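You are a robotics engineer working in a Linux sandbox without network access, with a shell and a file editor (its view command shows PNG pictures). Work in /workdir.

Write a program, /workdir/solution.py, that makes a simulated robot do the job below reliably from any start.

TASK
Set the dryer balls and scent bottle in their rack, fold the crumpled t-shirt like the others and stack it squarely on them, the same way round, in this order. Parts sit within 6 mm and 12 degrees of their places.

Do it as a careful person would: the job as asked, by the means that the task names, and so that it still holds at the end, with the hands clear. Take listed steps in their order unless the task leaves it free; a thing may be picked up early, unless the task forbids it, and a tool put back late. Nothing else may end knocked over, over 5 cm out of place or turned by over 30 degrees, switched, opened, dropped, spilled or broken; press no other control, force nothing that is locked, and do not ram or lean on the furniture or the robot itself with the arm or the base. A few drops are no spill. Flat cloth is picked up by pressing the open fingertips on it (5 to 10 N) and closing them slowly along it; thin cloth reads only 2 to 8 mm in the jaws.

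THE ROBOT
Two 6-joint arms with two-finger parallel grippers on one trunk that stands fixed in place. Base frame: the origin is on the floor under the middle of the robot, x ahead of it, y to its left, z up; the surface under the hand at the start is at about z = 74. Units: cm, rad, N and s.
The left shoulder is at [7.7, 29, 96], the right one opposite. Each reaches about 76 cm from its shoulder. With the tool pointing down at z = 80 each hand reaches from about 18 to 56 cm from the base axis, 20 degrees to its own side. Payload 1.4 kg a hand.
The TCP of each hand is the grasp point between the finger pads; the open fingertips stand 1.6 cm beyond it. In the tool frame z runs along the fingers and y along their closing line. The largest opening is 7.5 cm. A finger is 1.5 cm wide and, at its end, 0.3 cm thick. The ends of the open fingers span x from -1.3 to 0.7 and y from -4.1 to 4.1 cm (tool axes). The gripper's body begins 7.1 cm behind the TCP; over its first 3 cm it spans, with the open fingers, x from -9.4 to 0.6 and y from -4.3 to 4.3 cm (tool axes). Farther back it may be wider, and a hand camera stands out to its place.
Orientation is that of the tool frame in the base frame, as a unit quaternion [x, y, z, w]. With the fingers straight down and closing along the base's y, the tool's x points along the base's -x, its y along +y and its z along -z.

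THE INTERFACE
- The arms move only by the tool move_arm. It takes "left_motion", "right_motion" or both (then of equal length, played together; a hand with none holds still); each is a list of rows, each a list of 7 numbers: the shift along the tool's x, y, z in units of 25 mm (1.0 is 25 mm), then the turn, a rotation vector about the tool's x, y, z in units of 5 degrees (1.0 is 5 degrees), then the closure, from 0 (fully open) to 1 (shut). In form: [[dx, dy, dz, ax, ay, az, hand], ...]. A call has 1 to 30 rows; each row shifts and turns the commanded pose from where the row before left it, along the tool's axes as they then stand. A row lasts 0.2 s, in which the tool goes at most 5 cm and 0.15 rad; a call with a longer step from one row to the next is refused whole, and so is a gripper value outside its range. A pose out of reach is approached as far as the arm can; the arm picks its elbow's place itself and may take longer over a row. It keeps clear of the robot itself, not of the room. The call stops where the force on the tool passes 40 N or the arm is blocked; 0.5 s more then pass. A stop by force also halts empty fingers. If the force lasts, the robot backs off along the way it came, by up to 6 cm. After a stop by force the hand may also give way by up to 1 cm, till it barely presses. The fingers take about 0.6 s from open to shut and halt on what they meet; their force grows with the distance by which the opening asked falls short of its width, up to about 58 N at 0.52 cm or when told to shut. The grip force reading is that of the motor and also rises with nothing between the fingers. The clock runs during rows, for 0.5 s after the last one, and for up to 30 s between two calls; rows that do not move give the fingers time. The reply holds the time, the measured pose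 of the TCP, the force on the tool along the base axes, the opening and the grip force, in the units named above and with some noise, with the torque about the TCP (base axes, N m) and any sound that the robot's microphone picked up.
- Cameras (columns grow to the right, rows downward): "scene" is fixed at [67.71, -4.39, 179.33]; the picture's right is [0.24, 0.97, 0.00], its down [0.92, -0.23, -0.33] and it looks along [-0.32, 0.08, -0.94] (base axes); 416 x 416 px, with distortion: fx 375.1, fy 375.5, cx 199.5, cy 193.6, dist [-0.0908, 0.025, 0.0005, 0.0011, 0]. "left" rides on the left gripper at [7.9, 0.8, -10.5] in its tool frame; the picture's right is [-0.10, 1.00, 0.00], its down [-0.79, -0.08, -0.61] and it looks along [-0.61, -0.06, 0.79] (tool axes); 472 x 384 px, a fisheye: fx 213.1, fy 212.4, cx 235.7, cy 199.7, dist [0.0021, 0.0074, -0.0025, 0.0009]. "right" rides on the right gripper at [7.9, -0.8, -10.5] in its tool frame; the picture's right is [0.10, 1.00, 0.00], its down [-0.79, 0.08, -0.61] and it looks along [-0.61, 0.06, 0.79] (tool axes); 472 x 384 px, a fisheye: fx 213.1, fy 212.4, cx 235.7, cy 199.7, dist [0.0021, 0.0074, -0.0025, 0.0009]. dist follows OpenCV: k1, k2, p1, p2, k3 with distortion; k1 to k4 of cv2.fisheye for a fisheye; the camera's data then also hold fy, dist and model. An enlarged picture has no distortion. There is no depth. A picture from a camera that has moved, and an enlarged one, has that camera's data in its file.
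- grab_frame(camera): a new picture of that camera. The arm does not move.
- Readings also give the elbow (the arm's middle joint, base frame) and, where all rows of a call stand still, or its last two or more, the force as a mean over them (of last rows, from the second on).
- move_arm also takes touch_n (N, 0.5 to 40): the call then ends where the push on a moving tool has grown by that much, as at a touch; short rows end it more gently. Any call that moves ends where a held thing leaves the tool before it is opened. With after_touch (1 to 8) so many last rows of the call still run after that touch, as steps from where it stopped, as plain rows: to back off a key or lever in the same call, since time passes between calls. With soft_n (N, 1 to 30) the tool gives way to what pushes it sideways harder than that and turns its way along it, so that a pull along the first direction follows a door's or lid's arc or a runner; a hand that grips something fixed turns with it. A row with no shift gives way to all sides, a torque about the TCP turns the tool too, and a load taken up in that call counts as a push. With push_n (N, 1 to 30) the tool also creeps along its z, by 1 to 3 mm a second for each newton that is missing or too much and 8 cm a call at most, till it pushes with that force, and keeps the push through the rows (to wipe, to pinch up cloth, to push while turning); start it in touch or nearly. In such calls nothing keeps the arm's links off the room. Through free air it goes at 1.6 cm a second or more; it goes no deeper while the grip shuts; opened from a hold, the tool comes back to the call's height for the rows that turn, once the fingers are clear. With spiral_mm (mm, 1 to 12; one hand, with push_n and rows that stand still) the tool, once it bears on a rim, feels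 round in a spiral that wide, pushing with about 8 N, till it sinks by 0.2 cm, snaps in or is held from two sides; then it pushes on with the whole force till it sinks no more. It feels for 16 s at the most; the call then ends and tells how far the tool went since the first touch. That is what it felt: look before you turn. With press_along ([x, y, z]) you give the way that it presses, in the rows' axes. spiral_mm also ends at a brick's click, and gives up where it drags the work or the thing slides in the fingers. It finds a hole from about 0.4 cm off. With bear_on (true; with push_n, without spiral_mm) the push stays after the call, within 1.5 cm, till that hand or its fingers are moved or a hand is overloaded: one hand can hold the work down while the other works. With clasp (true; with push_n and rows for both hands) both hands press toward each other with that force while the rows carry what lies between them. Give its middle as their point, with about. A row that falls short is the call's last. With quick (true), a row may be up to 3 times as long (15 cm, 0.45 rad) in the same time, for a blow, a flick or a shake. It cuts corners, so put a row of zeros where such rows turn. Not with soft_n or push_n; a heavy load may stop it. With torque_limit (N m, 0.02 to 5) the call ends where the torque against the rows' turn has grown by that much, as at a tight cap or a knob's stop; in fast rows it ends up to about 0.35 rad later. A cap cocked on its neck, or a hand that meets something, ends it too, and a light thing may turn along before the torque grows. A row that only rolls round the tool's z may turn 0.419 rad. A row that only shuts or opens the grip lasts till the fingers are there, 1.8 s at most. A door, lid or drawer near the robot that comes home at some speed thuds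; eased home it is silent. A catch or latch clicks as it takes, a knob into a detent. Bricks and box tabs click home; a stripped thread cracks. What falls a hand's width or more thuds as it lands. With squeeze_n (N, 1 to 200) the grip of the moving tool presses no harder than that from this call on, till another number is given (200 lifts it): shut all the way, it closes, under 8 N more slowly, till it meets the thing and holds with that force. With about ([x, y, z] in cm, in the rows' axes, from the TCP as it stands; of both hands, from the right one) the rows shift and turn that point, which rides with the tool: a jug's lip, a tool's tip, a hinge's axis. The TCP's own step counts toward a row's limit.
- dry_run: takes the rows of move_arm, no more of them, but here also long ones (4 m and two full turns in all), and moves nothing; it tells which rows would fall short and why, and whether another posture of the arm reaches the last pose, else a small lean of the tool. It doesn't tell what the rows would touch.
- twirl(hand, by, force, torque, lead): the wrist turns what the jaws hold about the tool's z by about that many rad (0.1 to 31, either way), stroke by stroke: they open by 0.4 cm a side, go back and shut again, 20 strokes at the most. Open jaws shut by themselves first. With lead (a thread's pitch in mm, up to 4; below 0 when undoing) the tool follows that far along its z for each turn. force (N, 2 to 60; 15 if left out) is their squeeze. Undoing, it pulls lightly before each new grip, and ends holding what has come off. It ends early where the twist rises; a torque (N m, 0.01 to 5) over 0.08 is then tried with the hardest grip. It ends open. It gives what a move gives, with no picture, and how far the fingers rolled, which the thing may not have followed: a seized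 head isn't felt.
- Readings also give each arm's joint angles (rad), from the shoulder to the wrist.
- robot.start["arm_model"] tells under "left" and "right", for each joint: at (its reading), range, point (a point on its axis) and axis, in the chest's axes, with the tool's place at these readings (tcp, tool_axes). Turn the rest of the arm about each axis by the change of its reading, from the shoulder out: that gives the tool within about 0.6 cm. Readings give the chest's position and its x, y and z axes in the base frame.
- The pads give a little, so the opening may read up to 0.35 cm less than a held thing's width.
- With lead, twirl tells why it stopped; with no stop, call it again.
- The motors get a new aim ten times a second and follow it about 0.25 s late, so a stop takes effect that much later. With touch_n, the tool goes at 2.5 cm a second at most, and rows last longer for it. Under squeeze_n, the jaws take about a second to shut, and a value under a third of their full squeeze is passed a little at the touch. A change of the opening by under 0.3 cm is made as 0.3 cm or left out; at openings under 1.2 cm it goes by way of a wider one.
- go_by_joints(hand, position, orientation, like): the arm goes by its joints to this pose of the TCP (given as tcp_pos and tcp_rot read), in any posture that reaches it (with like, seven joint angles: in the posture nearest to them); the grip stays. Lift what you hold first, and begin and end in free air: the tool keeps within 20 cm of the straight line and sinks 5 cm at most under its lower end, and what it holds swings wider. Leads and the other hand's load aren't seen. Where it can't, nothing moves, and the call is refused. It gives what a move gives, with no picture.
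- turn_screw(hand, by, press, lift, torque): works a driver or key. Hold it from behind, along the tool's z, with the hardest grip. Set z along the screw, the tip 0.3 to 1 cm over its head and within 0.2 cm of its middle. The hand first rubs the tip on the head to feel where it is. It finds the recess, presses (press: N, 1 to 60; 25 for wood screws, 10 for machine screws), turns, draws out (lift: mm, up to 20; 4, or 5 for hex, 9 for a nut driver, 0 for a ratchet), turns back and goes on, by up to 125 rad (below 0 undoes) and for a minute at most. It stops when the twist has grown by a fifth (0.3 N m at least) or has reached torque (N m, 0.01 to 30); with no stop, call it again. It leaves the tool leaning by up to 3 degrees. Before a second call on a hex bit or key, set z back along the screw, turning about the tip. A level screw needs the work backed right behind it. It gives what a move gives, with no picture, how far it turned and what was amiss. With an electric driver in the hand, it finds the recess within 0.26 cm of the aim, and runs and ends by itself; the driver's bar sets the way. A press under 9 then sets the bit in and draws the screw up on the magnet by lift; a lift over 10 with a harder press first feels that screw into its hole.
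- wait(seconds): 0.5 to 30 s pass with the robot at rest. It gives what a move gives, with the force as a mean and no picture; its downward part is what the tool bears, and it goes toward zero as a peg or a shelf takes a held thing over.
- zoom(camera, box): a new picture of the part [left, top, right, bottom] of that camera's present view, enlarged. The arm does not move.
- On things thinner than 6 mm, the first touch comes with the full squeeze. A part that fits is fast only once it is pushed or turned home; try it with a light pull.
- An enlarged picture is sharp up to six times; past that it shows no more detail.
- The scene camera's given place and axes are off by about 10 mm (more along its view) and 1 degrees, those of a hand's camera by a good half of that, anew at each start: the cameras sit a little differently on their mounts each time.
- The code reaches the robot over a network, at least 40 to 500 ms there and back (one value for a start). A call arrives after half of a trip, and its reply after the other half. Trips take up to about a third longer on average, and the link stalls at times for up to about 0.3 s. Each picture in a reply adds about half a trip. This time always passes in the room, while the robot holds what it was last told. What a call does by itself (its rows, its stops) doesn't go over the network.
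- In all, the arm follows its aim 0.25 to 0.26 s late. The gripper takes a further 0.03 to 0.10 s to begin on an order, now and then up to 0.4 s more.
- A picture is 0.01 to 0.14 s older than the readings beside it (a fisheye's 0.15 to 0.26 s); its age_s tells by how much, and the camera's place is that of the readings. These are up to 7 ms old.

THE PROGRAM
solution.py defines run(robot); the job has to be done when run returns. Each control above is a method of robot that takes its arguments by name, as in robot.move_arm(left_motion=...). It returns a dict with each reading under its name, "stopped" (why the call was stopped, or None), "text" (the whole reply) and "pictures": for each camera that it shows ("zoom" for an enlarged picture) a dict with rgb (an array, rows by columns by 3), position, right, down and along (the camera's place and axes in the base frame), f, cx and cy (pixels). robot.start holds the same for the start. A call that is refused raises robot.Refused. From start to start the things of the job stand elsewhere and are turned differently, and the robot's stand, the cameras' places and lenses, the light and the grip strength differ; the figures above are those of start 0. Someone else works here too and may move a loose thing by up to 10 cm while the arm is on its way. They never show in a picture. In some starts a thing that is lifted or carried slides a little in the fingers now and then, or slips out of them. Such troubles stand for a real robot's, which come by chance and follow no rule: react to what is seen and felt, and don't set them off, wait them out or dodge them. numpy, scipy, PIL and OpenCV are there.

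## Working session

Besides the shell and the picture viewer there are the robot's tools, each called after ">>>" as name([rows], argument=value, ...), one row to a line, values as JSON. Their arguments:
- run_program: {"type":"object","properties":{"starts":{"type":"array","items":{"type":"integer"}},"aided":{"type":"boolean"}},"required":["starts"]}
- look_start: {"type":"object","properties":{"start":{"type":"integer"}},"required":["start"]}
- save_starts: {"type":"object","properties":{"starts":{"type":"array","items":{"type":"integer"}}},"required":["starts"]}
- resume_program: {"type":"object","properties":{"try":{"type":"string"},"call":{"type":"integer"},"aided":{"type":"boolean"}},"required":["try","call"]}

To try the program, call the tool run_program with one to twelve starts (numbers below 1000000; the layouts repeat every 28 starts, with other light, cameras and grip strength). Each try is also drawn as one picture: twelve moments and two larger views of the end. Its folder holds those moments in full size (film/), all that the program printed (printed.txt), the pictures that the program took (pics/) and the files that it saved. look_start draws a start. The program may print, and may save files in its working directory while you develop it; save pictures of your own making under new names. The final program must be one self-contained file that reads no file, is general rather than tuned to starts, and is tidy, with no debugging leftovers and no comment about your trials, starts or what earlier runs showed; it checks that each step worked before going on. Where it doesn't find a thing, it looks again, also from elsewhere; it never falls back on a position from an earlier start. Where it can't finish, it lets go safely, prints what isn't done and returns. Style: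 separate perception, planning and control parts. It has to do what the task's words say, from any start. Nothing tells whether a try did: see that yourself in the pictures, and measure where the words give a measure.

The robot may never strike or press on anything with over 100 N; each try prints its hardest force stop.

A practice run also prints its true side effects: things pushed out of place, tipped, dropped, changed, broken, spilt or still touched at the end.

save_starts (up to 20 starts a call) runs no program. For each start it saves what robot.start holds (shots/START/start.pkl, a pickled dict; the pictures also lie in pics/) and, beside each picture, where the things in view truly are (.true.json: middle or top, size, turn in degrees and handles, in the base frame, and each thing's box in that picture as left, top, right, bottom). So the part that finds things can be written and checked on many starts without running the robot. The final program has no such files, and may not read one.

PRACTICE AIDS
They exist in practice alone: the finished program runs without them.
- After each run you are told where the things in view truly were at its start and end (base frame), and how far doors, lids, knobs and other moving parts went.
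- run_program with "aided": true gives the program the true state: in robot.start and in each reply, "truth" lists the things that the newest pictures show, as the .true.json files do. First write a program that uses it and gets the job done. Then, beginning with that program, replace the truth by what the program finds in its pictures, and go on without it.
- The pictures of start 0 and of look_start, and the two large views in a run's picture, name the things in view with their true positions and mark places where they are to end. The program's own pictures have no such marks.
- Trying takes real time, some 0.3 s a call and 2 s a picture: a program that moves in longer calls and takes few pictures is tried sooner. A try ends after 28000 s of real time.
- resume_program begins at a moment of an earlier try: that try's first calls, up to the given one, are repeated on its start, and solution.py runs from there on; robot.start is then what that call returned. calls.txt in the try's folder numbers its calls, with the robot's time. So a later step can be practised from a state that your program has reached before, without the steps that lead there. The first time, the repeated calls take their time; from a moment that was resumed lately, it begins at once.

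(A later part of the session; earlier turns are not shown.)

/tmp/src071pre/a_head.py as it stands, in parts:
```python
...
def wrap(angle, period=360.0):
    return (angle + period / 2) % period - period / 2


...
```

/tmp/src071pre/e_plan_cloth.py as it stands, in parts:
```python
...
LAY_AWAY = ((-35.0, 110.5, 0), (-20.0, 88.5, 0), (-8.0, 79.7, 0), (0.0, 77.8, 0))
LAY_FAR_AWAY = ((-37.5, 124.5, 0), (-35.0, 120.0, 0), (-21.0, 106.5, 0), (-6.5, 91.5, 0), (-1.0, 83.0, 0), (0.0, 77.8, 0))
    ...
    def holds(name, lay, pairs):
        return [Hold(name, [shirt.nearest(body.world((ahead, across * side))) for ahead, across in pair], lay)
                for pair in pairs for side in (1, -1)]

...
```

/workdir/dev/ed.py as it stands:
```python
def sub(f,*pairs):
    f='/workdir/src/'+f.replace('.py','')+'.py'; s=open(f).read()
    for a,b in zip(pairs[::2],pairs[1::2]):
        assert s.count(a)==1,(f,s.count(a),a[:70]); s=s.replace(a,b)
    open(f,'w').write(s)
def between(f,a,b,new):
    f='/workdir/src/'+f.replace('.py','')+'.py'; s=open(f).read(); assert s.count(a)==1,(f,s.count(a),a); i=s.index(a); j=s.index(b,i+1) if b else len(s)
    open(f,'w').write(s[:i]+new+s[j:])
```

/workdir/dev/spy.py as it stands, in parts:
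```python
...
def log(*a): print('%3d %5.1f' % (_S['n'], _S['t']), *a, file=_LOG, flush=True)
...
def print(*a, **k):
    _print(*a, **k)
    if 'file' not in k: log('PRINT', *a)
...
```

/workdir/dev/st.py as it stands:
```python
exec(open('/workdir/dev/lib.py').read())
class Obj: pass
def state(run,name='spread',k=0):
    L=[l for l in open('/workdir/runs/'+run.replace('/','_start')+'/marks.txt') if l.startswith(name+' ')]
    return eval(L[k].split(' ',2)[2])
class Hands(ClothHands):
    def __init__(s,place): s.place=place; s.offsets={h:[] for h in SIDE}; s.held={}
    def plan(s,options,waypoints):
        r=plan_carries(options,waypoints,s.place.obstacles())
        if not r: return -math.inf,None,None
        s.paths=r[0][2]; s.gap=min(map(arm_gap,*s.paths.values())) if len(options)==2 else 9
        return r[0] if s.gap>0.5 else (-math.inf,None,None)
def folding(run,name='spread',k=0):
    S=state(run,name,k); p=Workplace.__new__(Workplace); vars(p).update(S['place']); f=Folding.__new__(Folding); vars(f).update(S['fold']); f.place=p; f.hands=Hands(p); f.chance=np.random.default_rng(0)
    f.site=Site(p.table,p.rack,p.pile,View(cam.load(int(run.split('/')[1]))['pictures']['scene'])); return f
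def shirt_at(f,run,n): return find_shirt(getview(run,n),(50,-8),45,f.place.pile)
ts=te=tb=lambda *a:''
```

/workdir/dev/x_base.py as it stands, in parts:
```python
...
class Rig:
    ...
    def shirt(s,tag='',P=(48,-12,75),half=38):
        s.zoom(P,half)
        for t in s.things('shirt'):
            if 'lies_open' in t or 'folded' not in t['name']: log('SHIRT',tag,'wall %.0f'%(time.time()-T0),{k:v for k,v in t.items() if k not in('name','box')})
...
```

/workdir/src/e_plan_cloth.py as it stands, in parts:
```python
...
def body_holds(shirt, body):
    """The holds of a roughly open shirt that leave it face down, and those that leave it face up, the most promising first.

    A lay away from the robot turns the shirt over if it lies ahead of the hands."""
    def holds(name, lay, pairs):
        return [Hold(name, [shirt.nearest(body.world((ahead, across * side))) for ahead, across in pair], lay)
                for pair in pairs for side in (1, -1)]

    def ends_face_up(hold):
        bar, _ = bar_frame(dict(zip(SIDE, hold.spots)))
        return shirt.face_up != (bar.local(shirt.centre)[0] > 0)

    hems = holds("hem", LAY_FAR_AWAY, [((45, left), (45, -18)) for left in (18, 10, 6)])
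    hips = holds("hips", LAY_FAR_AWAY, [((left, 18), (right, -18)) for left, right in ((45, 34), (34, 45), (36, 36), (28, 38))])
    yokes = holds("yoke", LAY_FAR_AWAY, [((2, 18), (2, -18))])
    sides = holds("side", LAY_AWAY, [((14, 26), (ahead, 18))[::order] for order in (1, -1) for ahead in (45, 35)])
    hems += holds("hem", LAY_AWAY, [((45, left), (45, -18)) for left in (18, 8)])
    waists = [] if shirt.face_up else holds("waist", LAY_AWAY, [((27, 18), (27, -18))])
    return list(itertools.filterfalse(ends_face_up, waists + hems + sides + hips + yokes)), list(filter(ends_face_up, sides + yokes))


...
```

View /workdir/view/a.png

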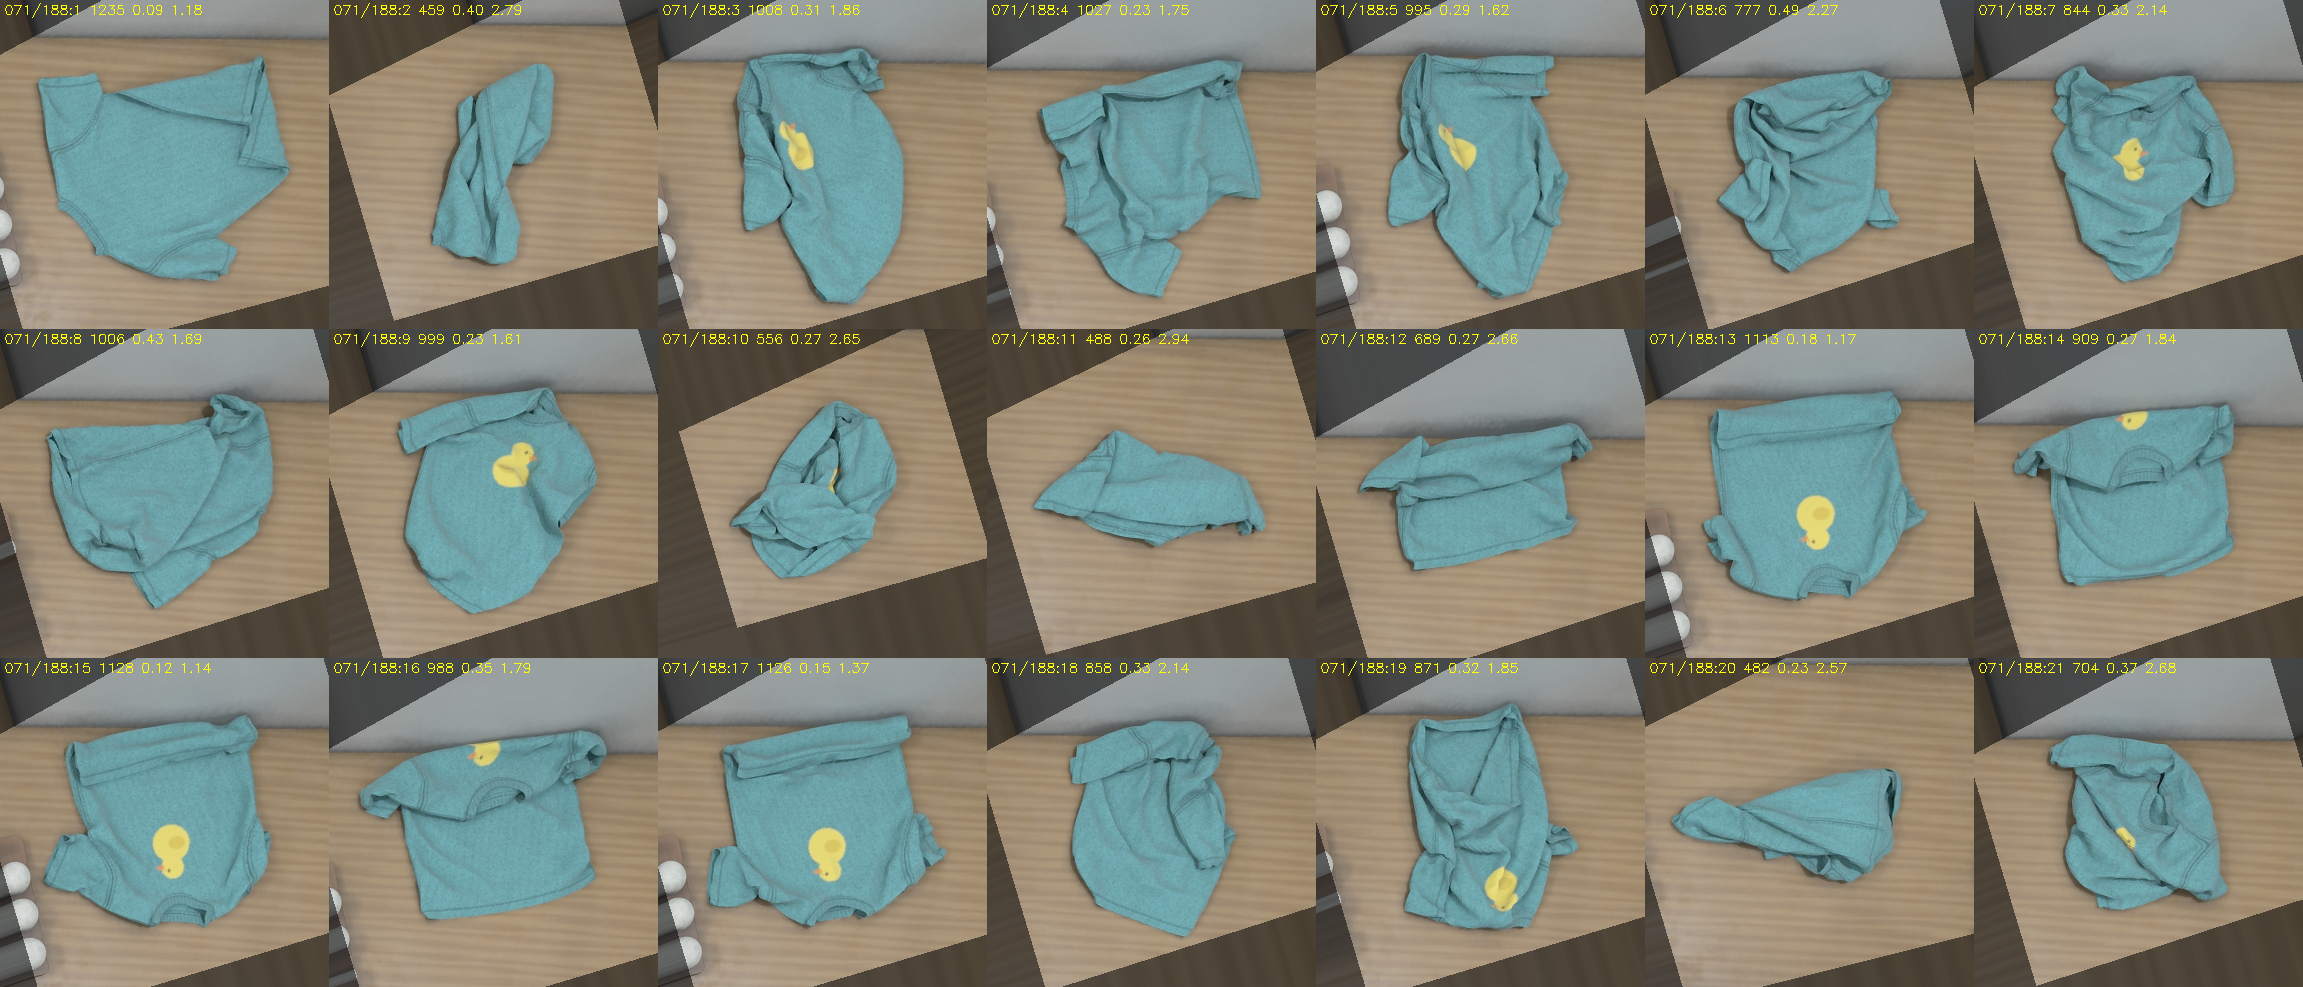

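```bash
cd /workdir; sed -n 172,188p runs/071_start188/log.txt | cut -c1-330; cat src/f_control.py | cut -c1-190
```

```text
351 566.0    carried {'left': (array([ 0.1, -1. ,  0. ]), 0.18), 'right': (array([-0.8,  2.1,  0.1]), 0.25)}
351 566.0    taut at 23.691767858944406
352 570.6    carried {'left': (array([-0.1, -0.8,  1.3]), 0.17), 'right': (array([-0.3,  0.3,  0.7]), 0.25)}
357 578.8 shirt [ 57.2 -20. ] area 999 collar [ 71.5 -33.4] 125 0.23 body [ 75.4 -13.6] 196 1.61 True TRUE c [ 57.8 -21.6  75.2] open 0.62 neck [ 71.5 -27.6  76.3] top 79.9 wall 1790
357 578.8    passage [1.2, 1.6, 1.3, 1.5, 1.6, 1.3] enough 1.9
358 578.8    gap 1.4 margin 1.7
358 578.8   hold corners long
358 578.8   pinch {'left': (array([42.3, -9. ]), 32, 0, 0.9), 'right': (array([ 37.4, -19.4]), -85, 12, 0.8)}
360 589.1    sight left [42.3 -9. ] guess [ 0.2 -0.4 -0. ] offset [-0.  -0.6 -0.1] 1.00
361 589.1    sight right [ 37.4 -19.4] guess [-0.  -0.5 -0. ] offset [ 0.2 -0.9 -0.2] 0.98
364 593.6    press {'left': 'r54 1.3/5 2.4/7', 'right': 'r32 0.5/2 1.0/7'}
365 593.6    miss left [-0.1  0.1  0. ] 0.33 z 74.1
366 593.6    miss right [ 0.2 -0.1  0. ] 1.00 z 74.1
367 596.7    shut [0.26, 0.22]
368 599.3    !! STOP stopped in row 10 (left hand): the force on the tool passed its limit at 40 N (the readings are from after the stop) (hand on the other arm); the commanded pose is now the measured one {'left': array([ 42.5, -16.6, 102.6]), 'right': array([ 37.3, -19.7,  98.9])}
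368 599.3 PRINT Spreading the shirt: the arm was stopped in row 10 (left hand): the force on the tool passed its limit at 40 N (the readings are from after the stop) (hand on the other arm).
376 610.0 shirt [ 45.8 -19.5] area 556 collar [ 42.1 -30.5] 64 0.27 body [ 45.1 -52.2] 88 2.65 False TRUE c [ 44.6 -19.4  76. ] open 0.35 neck [ 58.4 -21.5  75.9] top 81.2 wall 1868
# ----------------------------------------------------------------------------------------------
# Control
# ----------------------------------------------------------------------------------------------

FULL_OPENING = 7.5


class Arms:
    """Moves the hands. The rows of move_arm are relative, so it keeps track of the commanded poses."""

    def __init__(self, robot):
        self.robot, self.reading = robot, robot.start
        self.aim = {hand: self.pose(hand) for hand in SIDE}
        self.closure = {hand: 0.0 for hand in SIDE}
        self.unsure = set(SIDE)

    def pose(self, hand):
        return Pose(np.array(self.reading[hand + "_tcp_pos"]), Rotation.from_quat(self.reading[hand + "_tcp_rot"]).as_matrix())

    def opening(self, hand):
        return self.reading[hand + "_opening"]

    def load(self, hand):
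        """The upward push on the hand, in N."""
        return self.reading[hand + "_ft_force"][2]

    def lag(self, hand):
        """How far the hand stays above its commanded height."""
        return self.pose(hand).pos[2] - self.aim[hand].pos[2]

    def _motions(self, rows):
        return {hand + "_motion": [[*map(float, row), self.closure[hand]] for row in rows[hand]] for hand in rows}

    def keep_apart(self, paths, margin):
        """Whether the robot lets the two hands follow these paths together, even if each strays by margin toward the other."""
        steps = [dict(self.aim)]
        for leg in passage(self.aim, {hand: path[0] for hand, path in paths.items()}):
            steps += [{**steps[-1], **dict(zip(leg, row))} for row in list(zip(*leg.values()))[2:-1]]
        steps += [dict(zip(SIDE, drawn_together(left, right, margin))) for left, right in zip(paths["left"], paths["right"])]
        reply = self.robot.dry_run(**self._motions({hand: rows_between([step[hand] for step in steps])[:30] for hand in SIDE}))
        if "other arm" in reply["text"]: log('   dry', '%.1f' % min(map(arm_gap, *paths.values())), reply["text"][:100])  #D
        return "other arm" not in reply["text"]

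    def _send(self, rows, **options):
        try:
            self.reading = self.robot.move_arm(**self._motions(rows), **options)
        except self.robot.Refused as refusal:
            raise Trouble(f"a move was refused ({refusal})") from refusal
        if self.reading["stopped"]:
            log('   !! STOP', self.reading["stopped"], {h: self.pose(h).pos for h in rows})  #D
            self.aim.update({hand: self.pose(hand) for hand in rows})
            self.unsure.update(rows)

    def _short_row(self):
        """The number of the row that fell short of its pose in the last call, or None."""
        notes = [value for name, value in self.reading.items() if "out of reach" in name]
        if notes: log('   !! SHORT', {k: v for k, v in self.reading.items() if "out of reach" in k}, {h: self.pose(h).pos for h in SIDE})  #D
        return min((int(number) for note in notes for number in re.findall(r"\d+", note)[:1]), default=None)

    def _off_stand(self, hand, pose):
        return shifted(pose, (np.clip(finger_overlap(pose, FULL_OPENING * (1 - self.closure[hand])), 0.0, 1.5), 0.0, 0.0))

    def move(self, paths, step=4.5):
        """Leads the hands along their paths, in step with each other. A stiff joint may block an arm; it then starts anew."""
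        tracks, hitches = weave(self.aim, paths, step), 0
        while min(map(len, tracks.values())) > 1:
            parts = {hand: [self.aim[hand]] + [self._off_stand(hand, pose) for pose in track[1:31]] for hand, track in tracks.items()}
            self._send({hand: rows_between(part) for hand, part in parts.items()})
            stop = self.reading["stopped"]
            if stop and ("blocked" not in stop or hitches == 2):
                raise Trouble("the arm was " + stop.split(";")[0])
            if stop:
                if all(length(self.aim[hand].pos - paths[hand][-1].pos) < 1.5 for hand in paths):
                    return
                row, hitches = int(re.findall(r"\d+", stop)[0]), hitches + 1
                tracks = weave(self.aim, {hand: track[row:] for hand, track in tracks.items()}, step)
                continue
            short = self._short_row()
            self.aim.update({hand: part[min(short or 30, len(part) - 1)] for hand, part in parts.items()})
            if short:
                self.unsure.update(parts)
                raise Trouble("the arm fell short of a pose")
            tracks = {hand: track[30:] for hand, track in tracks.items()}

    def shift(self, shifts, step=3.0):
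        self.move({hand: [shifted(self.aim[hand], shift)] for hand, shift in shifts.items()}, step)

    def travel(self, goals, height=SAFE_Z):
        for paths in passage(self.aim, goals, height):
            self.move(paths)

    def settle(self, places, tolerance=0.3, tries=3, axes=(1, 1, 1)):
        """Moves the command on till the soft arms have truly brought their TCPs to the places."""
        for _ in range(tries):
            errors = {hand: (place - self.pose(hand).pos) * axes for hand, place in places.items()}
            errors = {hand: error for hand, error in errors.items() if length(error) > tolerance}
            if errors:
                self.shift({hand: error * min(1.0, 4.0 / length(error)) for hand, error in errors.items()})

    def press(self, hands, height, most):
        """Lowers the hands, which have just come down to about this height over the table, till they bear on it, by most N or so.

        A far arm is softer, so it takes longer steps, and its hand would slide outward."""
        stretches = {hand: stretch(hand, self.aim[hand].pos) for hand in hands}
        self.shift({hand: at(np.interp(far, (45.0, 66.0), (0.0, -0.8)) * unit(bearing(hand, self.aim[hand].pos)),
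                             np.interp(far, (36.0, 48.0), (0.35, -0.3)) - height) for hand, far in stretches.items()}, 0.6)
        full = {hand: np.interp(far, (30.0, 40.0, 54.0), (0.5, 0.7, 1.1)) for hand, far in stretches.items()}
        steps = dict(full)
        story = {hand: ['%.1f/%.0f' % (self.lag(hand), self.load(hand))] for hand in hands}  #D
        for _ in range(7):
            before = {hand: self.pose(hand).pos[2] for hand in steps}
            self.shift({hand: -step * UP for hand, step in steps.items()}, 1.2)
            sinks = {hand: before[hand] - self.pose(hand).pos[2] > 0.45 * step for hand, step in steps.items()}
            for hand in steps: story[hand].append('%.1f/%.0f%s' % (self.lag(hand), self.load(hand), 's' * int(sinks[hand])))  #D
            lacks = {hand: max(1.55 * full[hand] - self.lag(hand), 0.5 * sinks[hand]) for hand in steps
                     if self.load(hand) < most + 3.0 * sinks[hand]}
            steps = {hand: np.clip(lack, 0.3, full[hand]) for hand, lack in lacks.items() if lack > 0.15}
            if not steps:
                break
        log('   press', {h: 'r%.0f ' % stretches[h] + ' '.join(story[h]) for h in hands})  #D

    def plan_opening(self, hands, opening):
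        """Has the fingers go to this opening with the next move."""
        self.closure.update({hand: round(1 - opening / FULL_OPENING, 3) for hand in hands})

    def set_opening(self, hands, opening, **options):
        self.plan_opening(hands, opening)
        self._send({hand: np.zeros((1, 6)) for hand in hands}, **options)

    def shut(self, hands, force):
        """A stop by force halts the fingers and eases the push, so they are then shut once more."""
        self.set_opening(hands, 0.0, squeeze_n=force)
        if self.reading["stopped"]:
            self.set_opening(hands, 0.0, squeeze_n=force)

    def let_go_gently(self):
        """Lowers whatever a hand holds till it touches something, and opens."""
        for hand in SIDE:
            if self.closure[hand] == 1:
                for _ in range(4):
                    track = [raised(self.aim[hand], -1.2 * row) for row in range(11)]
                    self.aim[hand] = track[-1]
                    self._send({hand: rows_between(track)}, touch_n=15.0)
                    if self.reading["stopped"] or self._short_row():
                        break
                self.set_opening([hand], self.opening(hand) + 2.0)

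    def park(self, hands=tuple(SIDE)):
        """Takes the hands out of the way and out of the scene camera's view: together, or else one after the other."""
        for group in (hands, *([hand] for hand in hands)):
            away = {hand: park_pose(hand) for hand in group if length(self.aim[hand].pos - park_pose(hand).pos) > 0.5}
            try:
                if away:
                    self.travel(away)
            except Trouble as trouble:
                print(f"Clearing the table: {trouble}.")
        low = {hand: (SAFE_Z + 5.0 - self.aim[hand].pos[2]) * UP for hand in self.unsure & set(hands) if self.aim[hand].pos[2] < SAFE_Z + 4.0}
        if low:
            with contextlib.suppress(Trouble):
                self.shift(low)
        for hand in self.unsure & set(hands):
            pose = park_pose(hand)
            try:
                self.reading = self.robot.go_by_joints(hand=hand, position=pose.pos.tolist(),
                                                       orientation=Rotation.from_matrix(pose.rot).as_quat().tolist(),
                                                       like=list(self.reading[hand + "_joint angles"]))
            except self.robot.Refused as refusal:
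                print(f"Clearing the table: {refusal}.")
            else:
                self.aim[hand] = pose
                self.unsure.discard(hand)
```

```bash
cd /workdir; cat dev/lib.py | head -80; grep -ln "lay_anew" dev/*.py; cat src/b_see_cloth.py | sed -n 1,200p | cut -c1-170
```

```text
import glob,numpy as np
np.set_printoptions(precision=2,suppress=True,linewidth=220)
for _f in sorted(glob.glob('/workdir/src/*.py')): exec(compile(open(_f).read(),_f,'exec'))
import cam,pickle,json,time
def show(plan,*marks,vals=None,s=1):
    L=np.stack([plan.light+plan.warm/3-plan.green/3,plan.light+plan.warm/3+plan.green*2/3,plan.light-plan.warm*2/3-plan.green/3],-1)+np.array([4.95,4.77,4.5])
    im=np.clip(np.exp(L),0,255).astype(np.uint8) if vals is None else np.repeat(np.uint8(np.clip(vals,0,1)*255)[...,None],3,-1)
    im[~plan.seen]//=3; im=cv2.resize(im,None,fx=s,fy=s)
    for k,m in enumerate(marks):
        for q in np.reshape(m,(-1,2)):
            i,j=((q-plan.origin)/plan.step+.5)*s; cv2.circle(im,(int(j),int(i)),2,[(255,0,0),(0,0,255),(255,255,0),(255,0,255)][k%4],-1)
    return im[::-1,::-1].copy()
def handview(i,e,h):
    s=cam.load(i); tool=Pose(np.array(s[h+'_tcp_pos']),Rotation.from_quat(s[h+'_tcp_rot']).as_matrix())
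    v=View(s['pictures'][h]); ME=mount_error(v,tool); W=wood_tone(v)
    tool=Pose(*e['pose'][h]); v=View(e['pic'],W); v.position=v.position+tool.rot@ME; v.tool=tool; v.opening=e['opening'][h]
    return v
def draw(v,rgb,*sets,s=2,box=None):
    im=cv2.resize((255*(rgb/255.)**.75).astype(np.uint8),None,fx=s,fy=s,interpolation=cv2.INTER_CUBIC)
    for k,P in enumerate(sets):
        for u in v.pixels(P).reshape(-1,2):
            if np.abs(u).max()<2000: cv2.circle(im,tuple(np.int32((u+.5)*s)),1,[(0,255,0),(255,0,0),(0,0,255)][k],-1)
    return im
log=lambda *a:None
def views(run):
    out={}; f=open('/workdir/runs/'+run.replace('/','_start')+'/views.pkl','rb')
    while True:
        try: r=pickle.load(f); out[r[0]]=r
        except EOFError: return out
def getview(run,call):
    V=views(run); n,d,wood,truth=V[max(k for k in V if k<=call)]; p=cam.loadpic(cam.picfile(run,n)); v=View(p,wood); vars(v).update(d); v.rgb=p['rgb']; v.truth=truth
    if v.tool is not None: v.tool=Pose(*v.tool)
    return v

def zoomview(run,call):
    V=views(run); return getview(run,max(k for k in V if k<=call and V[k][1]['tool'] is None and 'zoom' in cam.picfile(run,k)))
def looks(run): return [l for l in open('/workdir/runs/'+run.replace('/','_start')+'/log.txt') if re.search(r'^\d+ +[\d.]+ shirt \[',l)]
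dev/e62.py
dev/t51.py
dev/t51b.py
def mirrored(half):
    """A symmetric line, from its half on the side of +y, which begins in the middle."""
    half = np.array(half, float)
    return np.vstack([half[:0:-1] * (1, -1), half])


def spaced(corners, step):
    """Points at even steps along the line through the corners, and the normals to their right."""
    run = np.append(0.0, np.cumsum(length(np.diff(corners, axis=0))))
    places = np.linspace(0.0, run[-1], int(run[-1] / step) + 1)
    points = np.column_stack([np.interp(places, run, values) for values in corners.T])
    ahead = np.gradient(points, axis=0)
    return points, ahead[:, ::-1] * (1, -1) / length(ahead)[:, None]


# The flat shirt's frame has its origin between the tips of the collar and heads toward the hem.
SHIRT_LENGTH, BODY_HALF = 42.5, 15.3
SHOULDER_LINE = mirrored([(1.3, 0.0), (0.9, 3.2), (0.0, 5.2), (1.1, 6.3), (2.3, 8.9), (4.6, 14.0)])
NOTCH, NOTCH_SCALES = mirrored([(1.3, 0.0), (0.9, 3.2), (0.0, 5.2), (1.1, 6.3)]), ((1.0, 1.0), (1.45, 0.95), (1.2, 0.88))
NECK_LINE = mirrored([(1.3, 0.0), (0.9, 3.2), (0.0, 5.2), (1.1, 6.3), (1.9, 8.0)])
SHIRT_OUTLINE = mirrored([(0.0, 0.0), (0.0, 5.2), (4.6, 14.0), (13.0, 23.0), (19.0, 20.0), (19.0, 16.0), (42.5, 15.3), (42.5, 0.0)])
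SHIRT_COVER = np.vstack([spaced(SHIRT_OUTLINE, 4.0)[0], list(itertools.product((12, 22, 32), (-8, 0, 8)))])

# A folded shirt's frame has its origin in the middle and heads toward the collar.
FOLDED_OUTLINE = mirrored([(10.2, 0.0), (10.5, 3.0), (11.3, 5.0), (10.1, 6.1), (9.0, 9.0), (0.0, 9.2), (-10.0, 8.6),
                           (-10.7, 5.0), (-11.0, 0.0)])
DUCK = np.array([-4.1, 0.0])
DUCK_OUTLINE = np.array([(-5.1, 0.0) + 3.35 * unit(a) for a in range(50, 311, 20)] +
                        [(-0.9, -0.2) + 2.1 * unit(a) for a in range(-45, 101, 29)])
CLOTH_Z = TABLE_Z + 0.4


def cleaned(likeness):
    return ndimage.binary_opening(cv2.GaussianBlur(np.float32(likeness), (0, 0), 0.8) > 0.5, np.ones((3, 3)))


def cloth_mask(plan):
    return cleaned(np.maximum(plan.teal(), plan.yellow()))


def depth_map(plan, mask):
    """How deep each cell lies within the mask, or outside it; an unseen cell takes after the nearest seen one."""
    mask = mask[tuple(ndimage.distance_transform_edt(~plan.seen, return_distances=False, return_indices=True))]
    depth = np.where(mask, ndimage.distance_transform_edt(mask) - 0.5, 0.5 - ndimage.distance_transform_edt(~mask))
    return cv2.GaussianBlur(np.float32(depth * plan.step), (0, 0), 0.8)


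class Silhouette:
    """A piece of cloth as seen from above."""

    def __init__(self, plan, mask):
        self.plan, self.mask, self.depths = plan, mask, depth_map(plan, mask)
        self.centre, self.area = plan.xy[mask].mean(axis=0), mask.sum() * plan.step ** 2
        contour = max(cv2.findContours(np.uint8(mask), cv2.RETR_EXTERNAL, cv2.CHAIN_APPROX_NONE)[0], key=len)
        self.rim = plan.place(contour[::2, 0, ::-1])
        self.rim += self.depth(self.rim)[:, None] * self.outward(self.rim)
        self.whole = (plan.read(ndimage.binary_erosion(plan.seen, iterations=3), self.rim) < 0.5).sum() < 6
        printed = plan.yellow() * mask
        self.face_up = printed.sum() * plan.step ** 2 > 4.0
        self.print_centre = np.tensordot(printed, plan.xy) / max(printed.sum(), 1.0)

    def depth(self, xy):
        return self.plan.read(self.depths, xy)

    def outward(self, xy, reach=1.2):
        ring = np.array([unit(a) for a in range(0, 360, 30)])
        way = -self.depth(np.asarray(xy)[..., None, :] + reach * ring) @ ring
        return way / np.maximum(length(way), 1e-6)[..., None]

    def nearest(self, xy):
        return self.rim[length(self.rim - xy).argmin()]

    def corners(self):
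        """The places where the rim juts out."""
        juts = (0.5 - self.plan.ring_mean(self.mask, 0.0, 3.0)[0]) * (self.mask & (self.depths < self.plan.step))
        return np.array(self.plan.peaks(juts, min(0.09, 0.9 * juts.max()), 4.0))

    def extremes(self, directions):
        """The places where the rim reaches farthest in these directions."""
        return np.array([self.rim[(self.rim @ unit(direction)).argmax()] for direction in directions])

    def sides(self, frame, ahead):
        """Where the rim lies to the right and to the left of a frame's axis, so far along it."""
        local = frame.local(self.rim)
        miss = np.abs(local[:, 0] - ahead)
        across = local[miss < max(0.7, miss.min() + 0.1), 1]
        return np.array([across.min(), across.max()])

    def end(self, frame, across):
        """How far the cloth reaches along a frame's axis, so far to the left of it."""
        return self.sides(Frame(frame.origin, frame.heading + 90), across)[0] * -1


def find_shirt(view, centre, half, pile):
    """The silhouette of the largest piece of cloth beside the pile, or None."""
    plan = Plan(view, centre, half, CLOTH_Z, 0.25)
    rays = at(plan.xy, CLOTH_Z) - view.position
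    from_pile = np.min([pile.distance(view.position + rays * (z - view.position[2]) / rays[..., 2:], PILE_SIZE)
                        for z in (TABLE_Z, PILE_Z)], axis=0)
    for gap in (-99.0, 0.5, 1.5, 3.0):
        labels, count = ndimage.label(cloth_mask(plan) & plan.seen & (from_pile > gap))
        areas = np.bincount(labels[from_pile > 3.0], minlength=count + 1)[1:] * plan.step ** 2
        if count == 0 or areas.max() < 80.0:
            return None
        mask = ndimage.binary_fill_holes(labels == 1 + areas.argmax())
        if (mask & (from_pile < max(gap, -3.0) + 0.5)).sum() * plan.step ** 2 < 6.0:
            break
    return Silhouette(plan, mask)


def snap_frame(shirt, frame, points):
    """The frame near a guess that brings a model's points onto the rim, and by how much they miss it."""
    def misses(change):
        return shirt.depth(Frame(frame.origin + change[:2], frame.heading + change[2]).world(points))

    fit = least_squares(misses, np.zeros(3), loss="soft_l1", f_scale=0.3, x_scale=(1, 1, 4), diff_step=None)
    return Frame(frame.origin + fit.x[:2], frame.heading + fit.x[2]), np.abs(fit.fun)


def collar_doubt(shirt, frame):
    """How little the cloth at a notch of the rim looks like a collar: a dark rib with a seam, between two sloping shoulders."""
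    across, ahead = np.arange(-4.5, 4.6, 0.3), np.arange(-1.5, 3.5, 0.05)
    edge = ahead[(shirt.depth(frame.world(np.dstack(np.meshgrid(ahead, across)))) > 0).argmax(axis=1)]
    points = np.dstack(np.broadcast_arrays(edge[:, None] + np.arange(0.0, 7.0, 0.1), across[:, None]))
    light = ndimage.uniform_filter1d(shirt.plan.read(shirt.plan.light, frame.world(points)), 5, axis=0)
    seam = (ndimage.grey_closing(light, size=(1, 11)) - light)[:, 10:23].max(axis=1)
    rib = np.median(light[:, 25:], axis=1) - light[:, 5:18].mean(axis=1)
    shoulders = shirt.depth(frame.world([(1.2, -8.5), (1.2, 8.5), (5.0, -8.5), (5.0, 8.5)])) * (1, 1, -1, -1)
    lacks = (0.07, 0.03 if shirt.face_up else 0.06) - np.percentile([seam, rib], 35, axis=1)
    return np.clip(lacks, 0.0, 0.1) @ (1.3, 0.8) + 0.06 * np.clip(shoulders, 0.0, 2.0).sum()


def find_collar(shirt):
    """The shirt's frame as its collar tells it, and the doubt about it."""
    line, nape = spaced(NOTCH, 0.4)[0], NOTCH[len(NOTCH) // 2]
    chest = np.moveaxis(np.mgrid[6:13:3, -6:7:3], 0, -1).reshape(-1, 2)
    guesses, fits = [], []
    for heading in range(0, 360, 5):
        turned = Frame((0, 0), heading)
        costs = np.minimum(np.abs(shirt.depth(shirt.rim[:, None] + turned.world(line - nape))), 1.5).mean(axis=1)
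        costs += (shirt.depth(shirt.rim[:, None] + turned.world(chest - nape)) < 0).mean(axis=1)
        guesses += [(costs[k], Frame(shirt.rim[k] - turned.world(nape), heading)) for k in np.argsort(costs)[:12]]
    for _, guess in sorted(guesses, key=first):
        if len(fits) < 8 and all(length(guess.origin - frame.origin) > 4.0 for frame, _ in fits):
            frame, misses = min((snap_frame(shirt, guess, line * scale) for scale in NOTCH_SCALES), key=lambda fit: fit[1].mean())
            fits.append((frame, misses.mean() + collar_doubt(shirt, frame)))
    return min(fits, key=last)


def find_body(shirt):
    """The frame of a shirt that lies roughly open, told by its whole outline, and the mean misfit. Its ends may be tucked in."""
    fits = []
    for heading, tucked in itertools.product(range(0, 360, 15), (0.0, 4.0)):
        end = SHIRT_LENGTH - tucked
        line = np.vstack([spaced(SHOULDER_LINE, 1.0)[0], spaced(mirrored([(end, 0.0), (end, BODY_HALF), (21.0, BODY_HALF)]), 1.5)[0]])
        frame, misses = snap_frame(shirt, Frame(shirt.centre - end / 2 * unit(heading), heading), line)
        sleeves = shirt.depth(frame.world([(12.0, -BODY_HALF - 2.0), (12.0, BODY_HALF + 2.0)]))
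        fits.append((frame, np.minimum(misses, 3.0).mean() + 0.02 * tucked - 0.1 * np.clip(sleeves, -2.0, 0.0).sum()))
    return min(fits, key=last)


def find_neck(shirt):
    """The shirt's frame as the collar tells it and as the body does, each None where it is doubtful."""
    (collar, doubt), (body, misfit) = find_collar(shirt), find_body(shirt)
    log('shirt', shirt.centre, 'area %.0f collar' % shirt.area, collar.origin, '%.0f %.2f body' % (collar.heading, doubt), body.origin, '%.0f %.2f' % (body.heading, misfi
    agree = misfit < 1.35 and length(collar.origin - body.origin) < 3.0 and abs(wrap(collar.heading - body.heading)) < 15.0
    return collar if doubt < (0.35 if agree else 0.2) and shirt.area > 600.0 else None, body if misfit < 1.35 else None


def body_frame(shirt, collar):
    """The shirt's frame, its axis set through the middle of the body."""
    stations = np.arange(25.0, 38.0, 3.0)
    middles = [shirt.sides(collar, ahead).mean() for ahead in stations]
    slope, start = np.polyfit(np.append(stations, [0.0] * 3), np.append(middles, [0.0] * 3), 1)
    return Frame(collar.world((0.0, start)), collar.heading + math.degrees(math.atan(slope)))


def lies_flat(shirt, frame, leeway):
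    """Whether the body and the sleeves lie spread out. What is folded in later may be curled a little."""
    hem = np.array([shirt.end(frame, across) for across in (-9.0, -4.5, 0.0, 4.5, 9.0)])
    sides = np.abs([shirt.sides(frame, ahead) for ahead in (25.0, 30.0, 35.0, hem.min() - 4.0)]) - BODY_HALF
    across = frame.local(shirt.rim)[:, 1]
    faults = (np.ptp(hem) / 3.0, np.abs(hem - SHIRT_LENGTH - 1.0).max() / 2.7, sides.max() / 2.6, -sides.min() / 3.3,
              (22.0 - min(across.max(), -across.min())) / 5.5)
    log('   flat? hem', hem, 'sides', sides.ravel(), 'area %.0f' % shirt.area, np.array(faults))  #D
    return max(faults) < leeway


def follow_neck(shirt, frame):
    """The frame of a shirt whose neck may have shifted a little, while its hem has stayed."""
    neck, misses = snap_frame(shirt, frame, spaced(NECK_LINE, 0.6)[0])
    if misses.mean() > 0.45 or length(neck.origin - frame.origin) > 4.0:
        return frame
    return Frame(neck.origin, angle_of(frame.world((SHIRT_LENGTH - 3.0, 0.0)) - neck.origin))


def find_crease(view, frame, stations, side):
    """The points (in the frame) where the cloth ends on one side, at those stations along the axis that are in view."""
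    plan = Plan(view, frame.world((np.mean(stations), 11.0 * side)), np.ptp(stations) / 2 + 9.0, CLOTH_Z, 0.2)
    depths, clear, points = depth_map(plan, cloth_mask(plan)), ndimage.binary_erosion(plan.seen, iterations=3), []
```

```bash
cd /workdir; cat dev/t51b.py; grep -n "yoke" dev/e6*.py | head -5 | cut -c1-200; for r in runs/0[5-7]*; do grep -h "  hold " $r/log.txt 2>/dev/null; done | awk '{print $4,$5}' | sort | uniq -c
```

```text
exec(open('/workdir/dev/st.py').read())
import sys
from multiprocessing import Pool
class Got(Exception): pass
K=dict(a.split(":") for a in sys.argv[1:])
def job(r):
    f=folding(r); f.mishaps=3; out=[r+' long site %s %.0f'%(f.site.for_lay[LAY_FAR_AWAY][0].origin,f.site.for_lay[LAY_FAR_AWAY][0].heading)]
    def pinch(shirt,p,*a): raise Got({h:(q.spot[:2].round().tolist(),q.tilt) for h,q in p.items()})
    f.hands.pinch=pinch
    for k,l in enumerate(looks(r)):
        if k not in map(int,K[r].split(",")): continue
        shirt=shirt_at(f,r,int(l.split()[0]))
        if shirt is None: continue
        collar,body=find_neck(shirt); lays=[]; t=time.time(); fr=collar or body
        try: f.lay_anew(shirt,collar,body,lays,False); g=None
        except Got as e: g=e.args[0]
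        except Trouble as e: g=e
        out.append('  %2d area %4.0f %s %s %s -> %s %s %.0fs'%(k,shirt.area,'C' if collar else 'B' if body else '-','%4.0f'%wrap(fr.heading) if fr else '    ','up' if shirt.face_up else 'dn',lays,g,time.time()-t))
    return '\n'.join(out)
with Pool(2) as p:
    for o in p.imap(job,K): print(o)
dev/e63.py:2:between('e_plan_cloth','    hems = [Hold(name','def corner_holds(','''    hems, hips, yokes = ([Hold(name, spots((left, 18.0 * side), (right, -18.0 * side)), LAY_FAR_AWAY) for left, right
dev/e63.py:3:                         for name, aheads in (("hem", [(45, 45)]), ("hips", [(45, 34), (34, 45), (36, 36), (45, 28), (28, 38)]), ("yoke", [(2, 2)])))
dev/e63.py:5:    return list(itertools.filterfalse(ends_face_up, hems + sides + hips)) + list(filter(ends_face_up, yokes + sides))
    222 corners long
     35 corners short
     48 heap short
      9 hem long
      8 hips long
     36 side short
      6 waist short
     19 yoke long
```

```bash
cd /workdir; cat > dev/t90.py <<'EOF'
import re,glob,sys
def st(l):
    m=re.search(r'shirt \[(.*?)\] area (\d+) collar \[.*?\] (-?\d+) ([\d.]+) body \[.*?\] (-?\d+) ([\d.]+) (True|False)',l)
    if not m: return None
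    a=int(m[2]); c=float(m[4])<0.2 and a>600; b=float(m[6])<1.35
    h=int(m[3]) if c else int(m[5]); h=(h+180)%360-180
    return '%4d %s %s %s'%(a,'C' if c else 'B' if b else '-','%4d'%h if c or b else '    ','up' if m[7]=='True' else 'dn')
for f in sorted(glob.glob('/workdir/runs/0[5-7]*/log.txt')):
    seq=[]
    for l in open(f):
        s=st(l) if re.search(r'^\d+ +[\d.]+ shirt \[',l) else None
        if s: seq.append([s,''])
        elif seq and re.search(r'  hold |  reversal|  tug',l): seq[-1][1]+=' '.join(l.split()[2:5]).replace('hold ','')+' '
        elif seq and 'shoulder lay' in l: seq[-1][1]+='S'
    for k,(s,a) in enumerate(seq[:-1]):
        if re.search(sys.argv[1],a): print(f.split('/')[3].replace('_start','/'),k,'|',s,'|',a,'|',seq[k+1][0],'|',seq[k+1][1], '|', seq[k+2][0] if k+2<len(seq) else '')
EOF
python dev/t90.py yoke; echo; python dev/t90.py side; echo; python dev/t90.py 'hem|hips|waist'
```

```text
061/11 14 | 1388 B    5 dn | yoke long  | 1142 -      up | corners short  | 1278 B    5 dn
061/13 7 | 1148 B   17 dn | yoke long  |  978 -      up | tug [-15.6 1.2]  |  966 -      up
061/13 11 | 1164 B    8 dn | yoke long  | 1035 -      up | corners long  | 1108 B    8 dn
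061/13 13 | 1108 B    8 dn | yoke long  | 1023 -      up | corners long  | 1128 B   10 dn
061/13 17 | 1104 B   10 dn | yoke long  |  971 -      up | corners long  | 1085 B   13 dn
061/13 23 | 1242 B    2 dn | yoke long  | 1206 B -171 up | hem long  | 1337 B   12 dn
061/15 7 | 1092 B   11 dn | yoke long  | 1087 -      up | corners long  | 1172 B   10 dn
061/15 9 | 1172 B   10 dn | yoke long  | 1173 B -176 up | hem long  | 1271 B    9 dn
061/27 9 | 1333 B  -70 dn | yoke long  | 1195 -      dn | corners short  | 1215 B  -76 dn
062/1 9 |  787 -      up | SSSyoke long  |  884 -      dn | corners long  |  890 -      up
062/1 13 | 1063 B  -71 up | yoke long  |  771 -      up | reversal tug [-12.5 -5.8]  |  802 -      up
062/14 20 | 1300 B    7 dn | yoke long  |  982 -      dn | corners long  | 1188 B    2 dn
062/26 10 | 1178 B    8 dn | yoke long  |  936 -      dn | reversal  |  602 -      dn
071/147 9 | 1024 B   -2 up | yoke long  |  912 -      dn | corners long  |  916 -      up
071/147 17 | 1038 C   -4 up | SSSyoke long  |  927 -      dn | corners long  |  998 C    9 up
071/147 19 |  998 C    9 up | SSSyoke long  |  917 -      dn | reversal  |  476 -      dn
071/188 13 | 1113 C    4 up | SSSyoke long  |  909 -      dn | corners long  | 1128 C    1 up
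071/188 15 | 1128 C    1 up | SSSyoke long  |  988 -      dn | corners long  | 1126 C    9 up

061/11 7 | 1214 B    4 dn | side short  | 1171 -      up | corners short  |  932 C  121 dn
061/11 16 | 1278 B    5 dn | side short  | 1370 C   82 up | side short  | 1351 C   87 dn
061/11 17 | 1370 C   82 up | side short  | 1351 C   87 dn | S | 1250 B   82 dn
061/12 4 | 1169 C   80 up | side short  | 1098 C   67 dn | S | 1244 C   -6 dn
061/13 3 | 1325 B  -79 dn | side short  | 1146 C  -60 up | side short  |  923 -      dn
061/13 4 | 1146 C  -60 up | side short  |  923 -      dn | corners long  | 1070 -      up
061/15 15 |  900 C -170 dn | SSSside short  | 1061 B  -85 up | side short  | 1268 B  -69 dn
061/15 16 | 1061 B  -85 up | side short  | 1268 B  -69 dn | corners short  | 1124 B  -82 up
061/25 15 |  999 C   50 up | side short  | 1236 C   74 dn |  | 
061/27 8 | 1234 C  -71 up | side short  | 1333 B  -70 dn | yoke long  | 1195 -      dn
061/27 13 | 1315 B   99 dn | side short  | 1338 C   81 up | side short  | 1157 C   73 dn
061/27 14 | 1338 C   81 up | side short  | 1157 C   73 dn | SSSreversal  |  533 -      dn
062/1 7 |  787 -      up | SSSside short  |  787 -      up | SSSside short  |  787 -      up
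062/1 8 |  787 -      up | SSSside short  |  787 -      up | SSSyoke long  |  884 -      dn
062/1 19 | 1369 C  -71 up | SSSside short  | 1185 C  -62 dn | S | 1321 C    4 dn
062/11 5 | 1216 C   82 up | SSSside short  | 1214 C   70 dn | S | 1324 C   -5 dn
062/12 5 | 1143 B  -84 dn | SSSside short  | 1215 C  -61 up | SSSside short  | 1171 B  -81 dn
062/12 6 | 1215 C  -61 up | SSSside short  | 1171 B  -81 dn | S | 1323 C    4 dn
062/17 117 | 1048 C   78 up | SSSside short  | 1244 B   76 dn | S | 1287 B   -9 dn
062/19 21 | 1184 C   79 up | SSSside short  | 1246 C   68 dn | S | 1272 B   16 dn
062/26 6 | 1107 B  152 dn | SSSside short  | 1178 C   62 up | SSSside short  | 1018 B   70 dn
062/26 7 | 1178 C   62 up | SSSside short  | 1018 B   70 dn | S | 1145 B   11 dn
062/6 10 | 1149 B  106 dn | SSSside short  | 1194 C   85 up | SSShem long  |  995 -      dn
063/39 8 | 1038 C  -90 dn | SSSSSSside short  | 1285 C  -63 up | SSSside short  | 1256 B  -70 dn
063/39 9 | 1285 C  -63 up | SSSside short  | 1256 B  -70 dn | S | 1486 C    3 dn
063/42 5 | 1054 B  172 dn | SSSside short  | 1009 -      up | corners long  |  636 -      dn
063/42 9 | 1164 C  -79 up | SSSside short  | 1272 B  -75 dn | S | 1375 C    4 dn
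063/52 9 | 1004 B  -94 dn | SSSSSSside short  | 1152 C  -72 up | SSSside short  |  988 -      dn
063/52 10 | 1152 C  -72 up | SSSside short  |  988 -      dn | reversal  |  426 -      dn
063/52 19 | 1139 C  -82 dn | SSSSSSside short  | 1308 B  -74 up | side short  | 
071/174 8 | 1323 C   86 dn | SSSSSSside short  | 1323 C   86 dn | SSSSSSside short  | 1323 C   86 dn
071/174 9 | 1323 C   86 dn | SSSSSSside short  | 1323 C   86 dn | SSSSSSreversal  |  480 -      dn
071/174 19 | 1120 C   79 dn | SSSSSSside short  | 1122 C   60 up | SSSside short  | 
071/188 24 | 1089 B   89 up | side short  | 1353 B   83 dn | SSSwaist short  | 1081 C   10 dn

061/13 10 | 1095 B -172 up | hem long  | 1164 B    8 dn | yoke long  | 1035 -      up
061/13 22 | 1178 B    2 dn | hips long  | 1242 B    2 dn | yoke long  | 1206 B -171 up
061/13 24 | 1206 B -171 up | hem long  | 1337 B   12 dn | hips long  | 1238 B    8 dn
061/13 25 | 1337 B   12 dn | hips long  | 1238 B    8 dn | yoke long  | 
061/15 6 | 1200 B  154 up | hem long  | 1092 B   11 dn | yoke long  | 1087 -      up
061/15 10 | 1173 B -176 up | hem long  | 1271 B    9 dn | reversal  |  542 -      dn
061/25 6 | 1273 B  158 up | hem long  |  999 -      dn | corners long  |  955 -      up
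062/14 17 | 1280 B   -1 dn | hips long  | 1286 B    0 dn | hips long  | 1288 B    0 dn
062/14 18 | 1286 B    0 dn | hips long  | 1288 B    0 dn | S | 1300 B    7 dn
062/17 116 | 1045 C   77 up | SSShem long  | 1048 C   78 up | SSSside short  | 1244 B   76 dn
062/17 119 | 1287 B   -9 dn | hips long  | 1111 C  -11 dn | S | 1441 C   -7 dn
062/19 15 | 1176 B   -1 dn | hips long  |  979 -      dn | corners long  |  965 -      up
062/19 23 | 1272 B   16 dn | hem long  | 1010 C   12 dn | S | 1323 C    7 dn
062/26 9 | 1145 B   11 dn | hips long  | 1178 B    8 dn | yoke long  |  936 -      dn
062/4 6 | 1281 B    3 dn | hem long  | 1110 C   -5 dn | S | 1453 C    2 dn
062/6 2 | 1374 B   20 dn | hips long  | 1031 C   29 dn | S | 1412 C   23 dn
062/6 11 | 1194 C   85 up | SSShem long  |  995 -      dn | corners long  |  961 -      up
063/32 4 | 1098 B  -10 dn | waist short  | 1133 C    7 dn | S | 1414 C   -2 dn
063/52 3 |  682 C   -2 dn | SSSwaist short  |  662 -      dn | corners long  |  984 -      up
071/147 7 | 1048 B    5 dn | waist short  |  885 -      dn | corners long  | 1024 B   -2 up
071/147 27 | 1250 C    5 dn | waist short  | 1143 C   -4 dn | S | 1379 C    5 dn
071/174 3 | 1101 B   22 dn | waist short  | 1040 C   -4 dn | S | 1412 C   18 dn
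071/188 25 | 1353 B   83 dn | SSSwaist short  | 1081 C   10 dn | S | 1500 C   14 dn
```

```bash
cd /workdir; cat > /tmp/e2.py <<'EOF'
import sys
sys.path.insert(0,'/workdir/dev')
from ed import *
sub('e_plan_cloth',
'''    yokes = holds("yoke", LAY_FAR_AWAY, [((2, 18), (2, -18))])
    sides = holds("side", LAY_AWAY, [((14, 26), (ahead, 18))[::order] for order in (1, -1) for ahead in (45, 35)])
''',
'''    sides, flanks = (holds(name, LAY_AWAY, [pair[::order] for pair in pairs for order in (1, -1)]) for name, pairs in (
        ("side", [((14, 26), (45, 18)), ((14, 26), (35, 18))]), ("flank", [((5, 18), (30, 18)), ((3, 13), (24, 18))])))
''',
'''    return list(itertools.filterfalse(ends_face_up, waists + hems + sides + hips + yokes)), list(filter(ends_face_up, sides + yokes))
''',
'''    flanks = flanks if shirt.face_up == (abs(wrap(body.heading)) < 90.0) else []
    return list(itertools.filterfalse(ends_face_up, waists + hems + sides + hips + flanks)), list(filter(ends_face_up, sides + flanks))
''')
EOF
python /tmp/e2.py; cat dev/st.py; time python dev/t51b.py 071/188:13,15,17 071/147:9,17,19
```

```text
exec(open('/workdir/dev/lib.py').read())
class Obj: pass
def state(run,name='spread',k=0):
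    L=[l for l in open('/workdir/runs/'+run.replace('/','_start')+'/marks.txt') if l.startswith(name+' ')]
    return eval(L[k].split(' ',2)[2])
class Hands(ClothHands):
    def __init__(s,place): s.place=place; s.offsets={h:[] for h in SIDE}; s.held={}
    def plan(s,options,waypoints):
        r=plan_carries(options,waypoints,s.place.obstacles())
        if not r: return -math.inf,None,None
        s.paths=r[0][2]; s.gap=min(map(arm_gap,*s.paths.values())) if len(options)==2 else 9
        return r[0] if s.gap>0.5 else (-math.inf,None,None)
def folding(run,name='spread',k=0):
    S=state(run,name,k); p=Workplace.__new__(Workplace); vars(p).update(S['place']); f=Folding.__new__(Folding); vars(f).update(S['fold']); f.place=p; f.hands=Hands(p); f.chance=np.random.default_rng(0)
    f.site=Site(p.table,p.rack,p.pile,View(cam.load(int(run.split('/')[1]))['pictures']['scene'])); return f
def shirt_at(f,run,n): return find_shirt(getview(run,n),(50,-8),45,f.place.pile)
ts=te=tb=lambda *a:''
071/188 long site [ 70.  -13.5] 10
  13 area 1114 C    4 up -> ['flank'] {'left': ([62.0, 2.0], 38), 'right': ([42.0, -4.0], 31)} 1s
  15 area 1128 C    1 up -> ['corners'] {'left': ([41.0, -19.0], 38), 'right': ([57.0, -30.0], 12)} 4s
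  17 area 1126 B    1 up -> ['flank'] {'left': ([64.0, 2.0], 41), 'right': ([45.0, -1.0], -24)} 1s
071/147 long site [70. -6.] 5
   9 area 1025 B   -1 up -> ['flank'] {'left': ([46.0, -19.0], 38), 'right': ([62.0, -25.0], 24)} 1s
  17 area 1039 C   -4 up -> ['flank'] {'left': ([66.0, 8.0], 41), 'right': ([44.0, 5.0], 38)} 3s
  19 area  998 C    9 up -> ['flank'] {'left': ([67.0, 7.0], 41), 'right': ([46.0, 5.0], 38)} 1s
real	0m9.097s
user	0m15.990s
sys	0m0.344s
```

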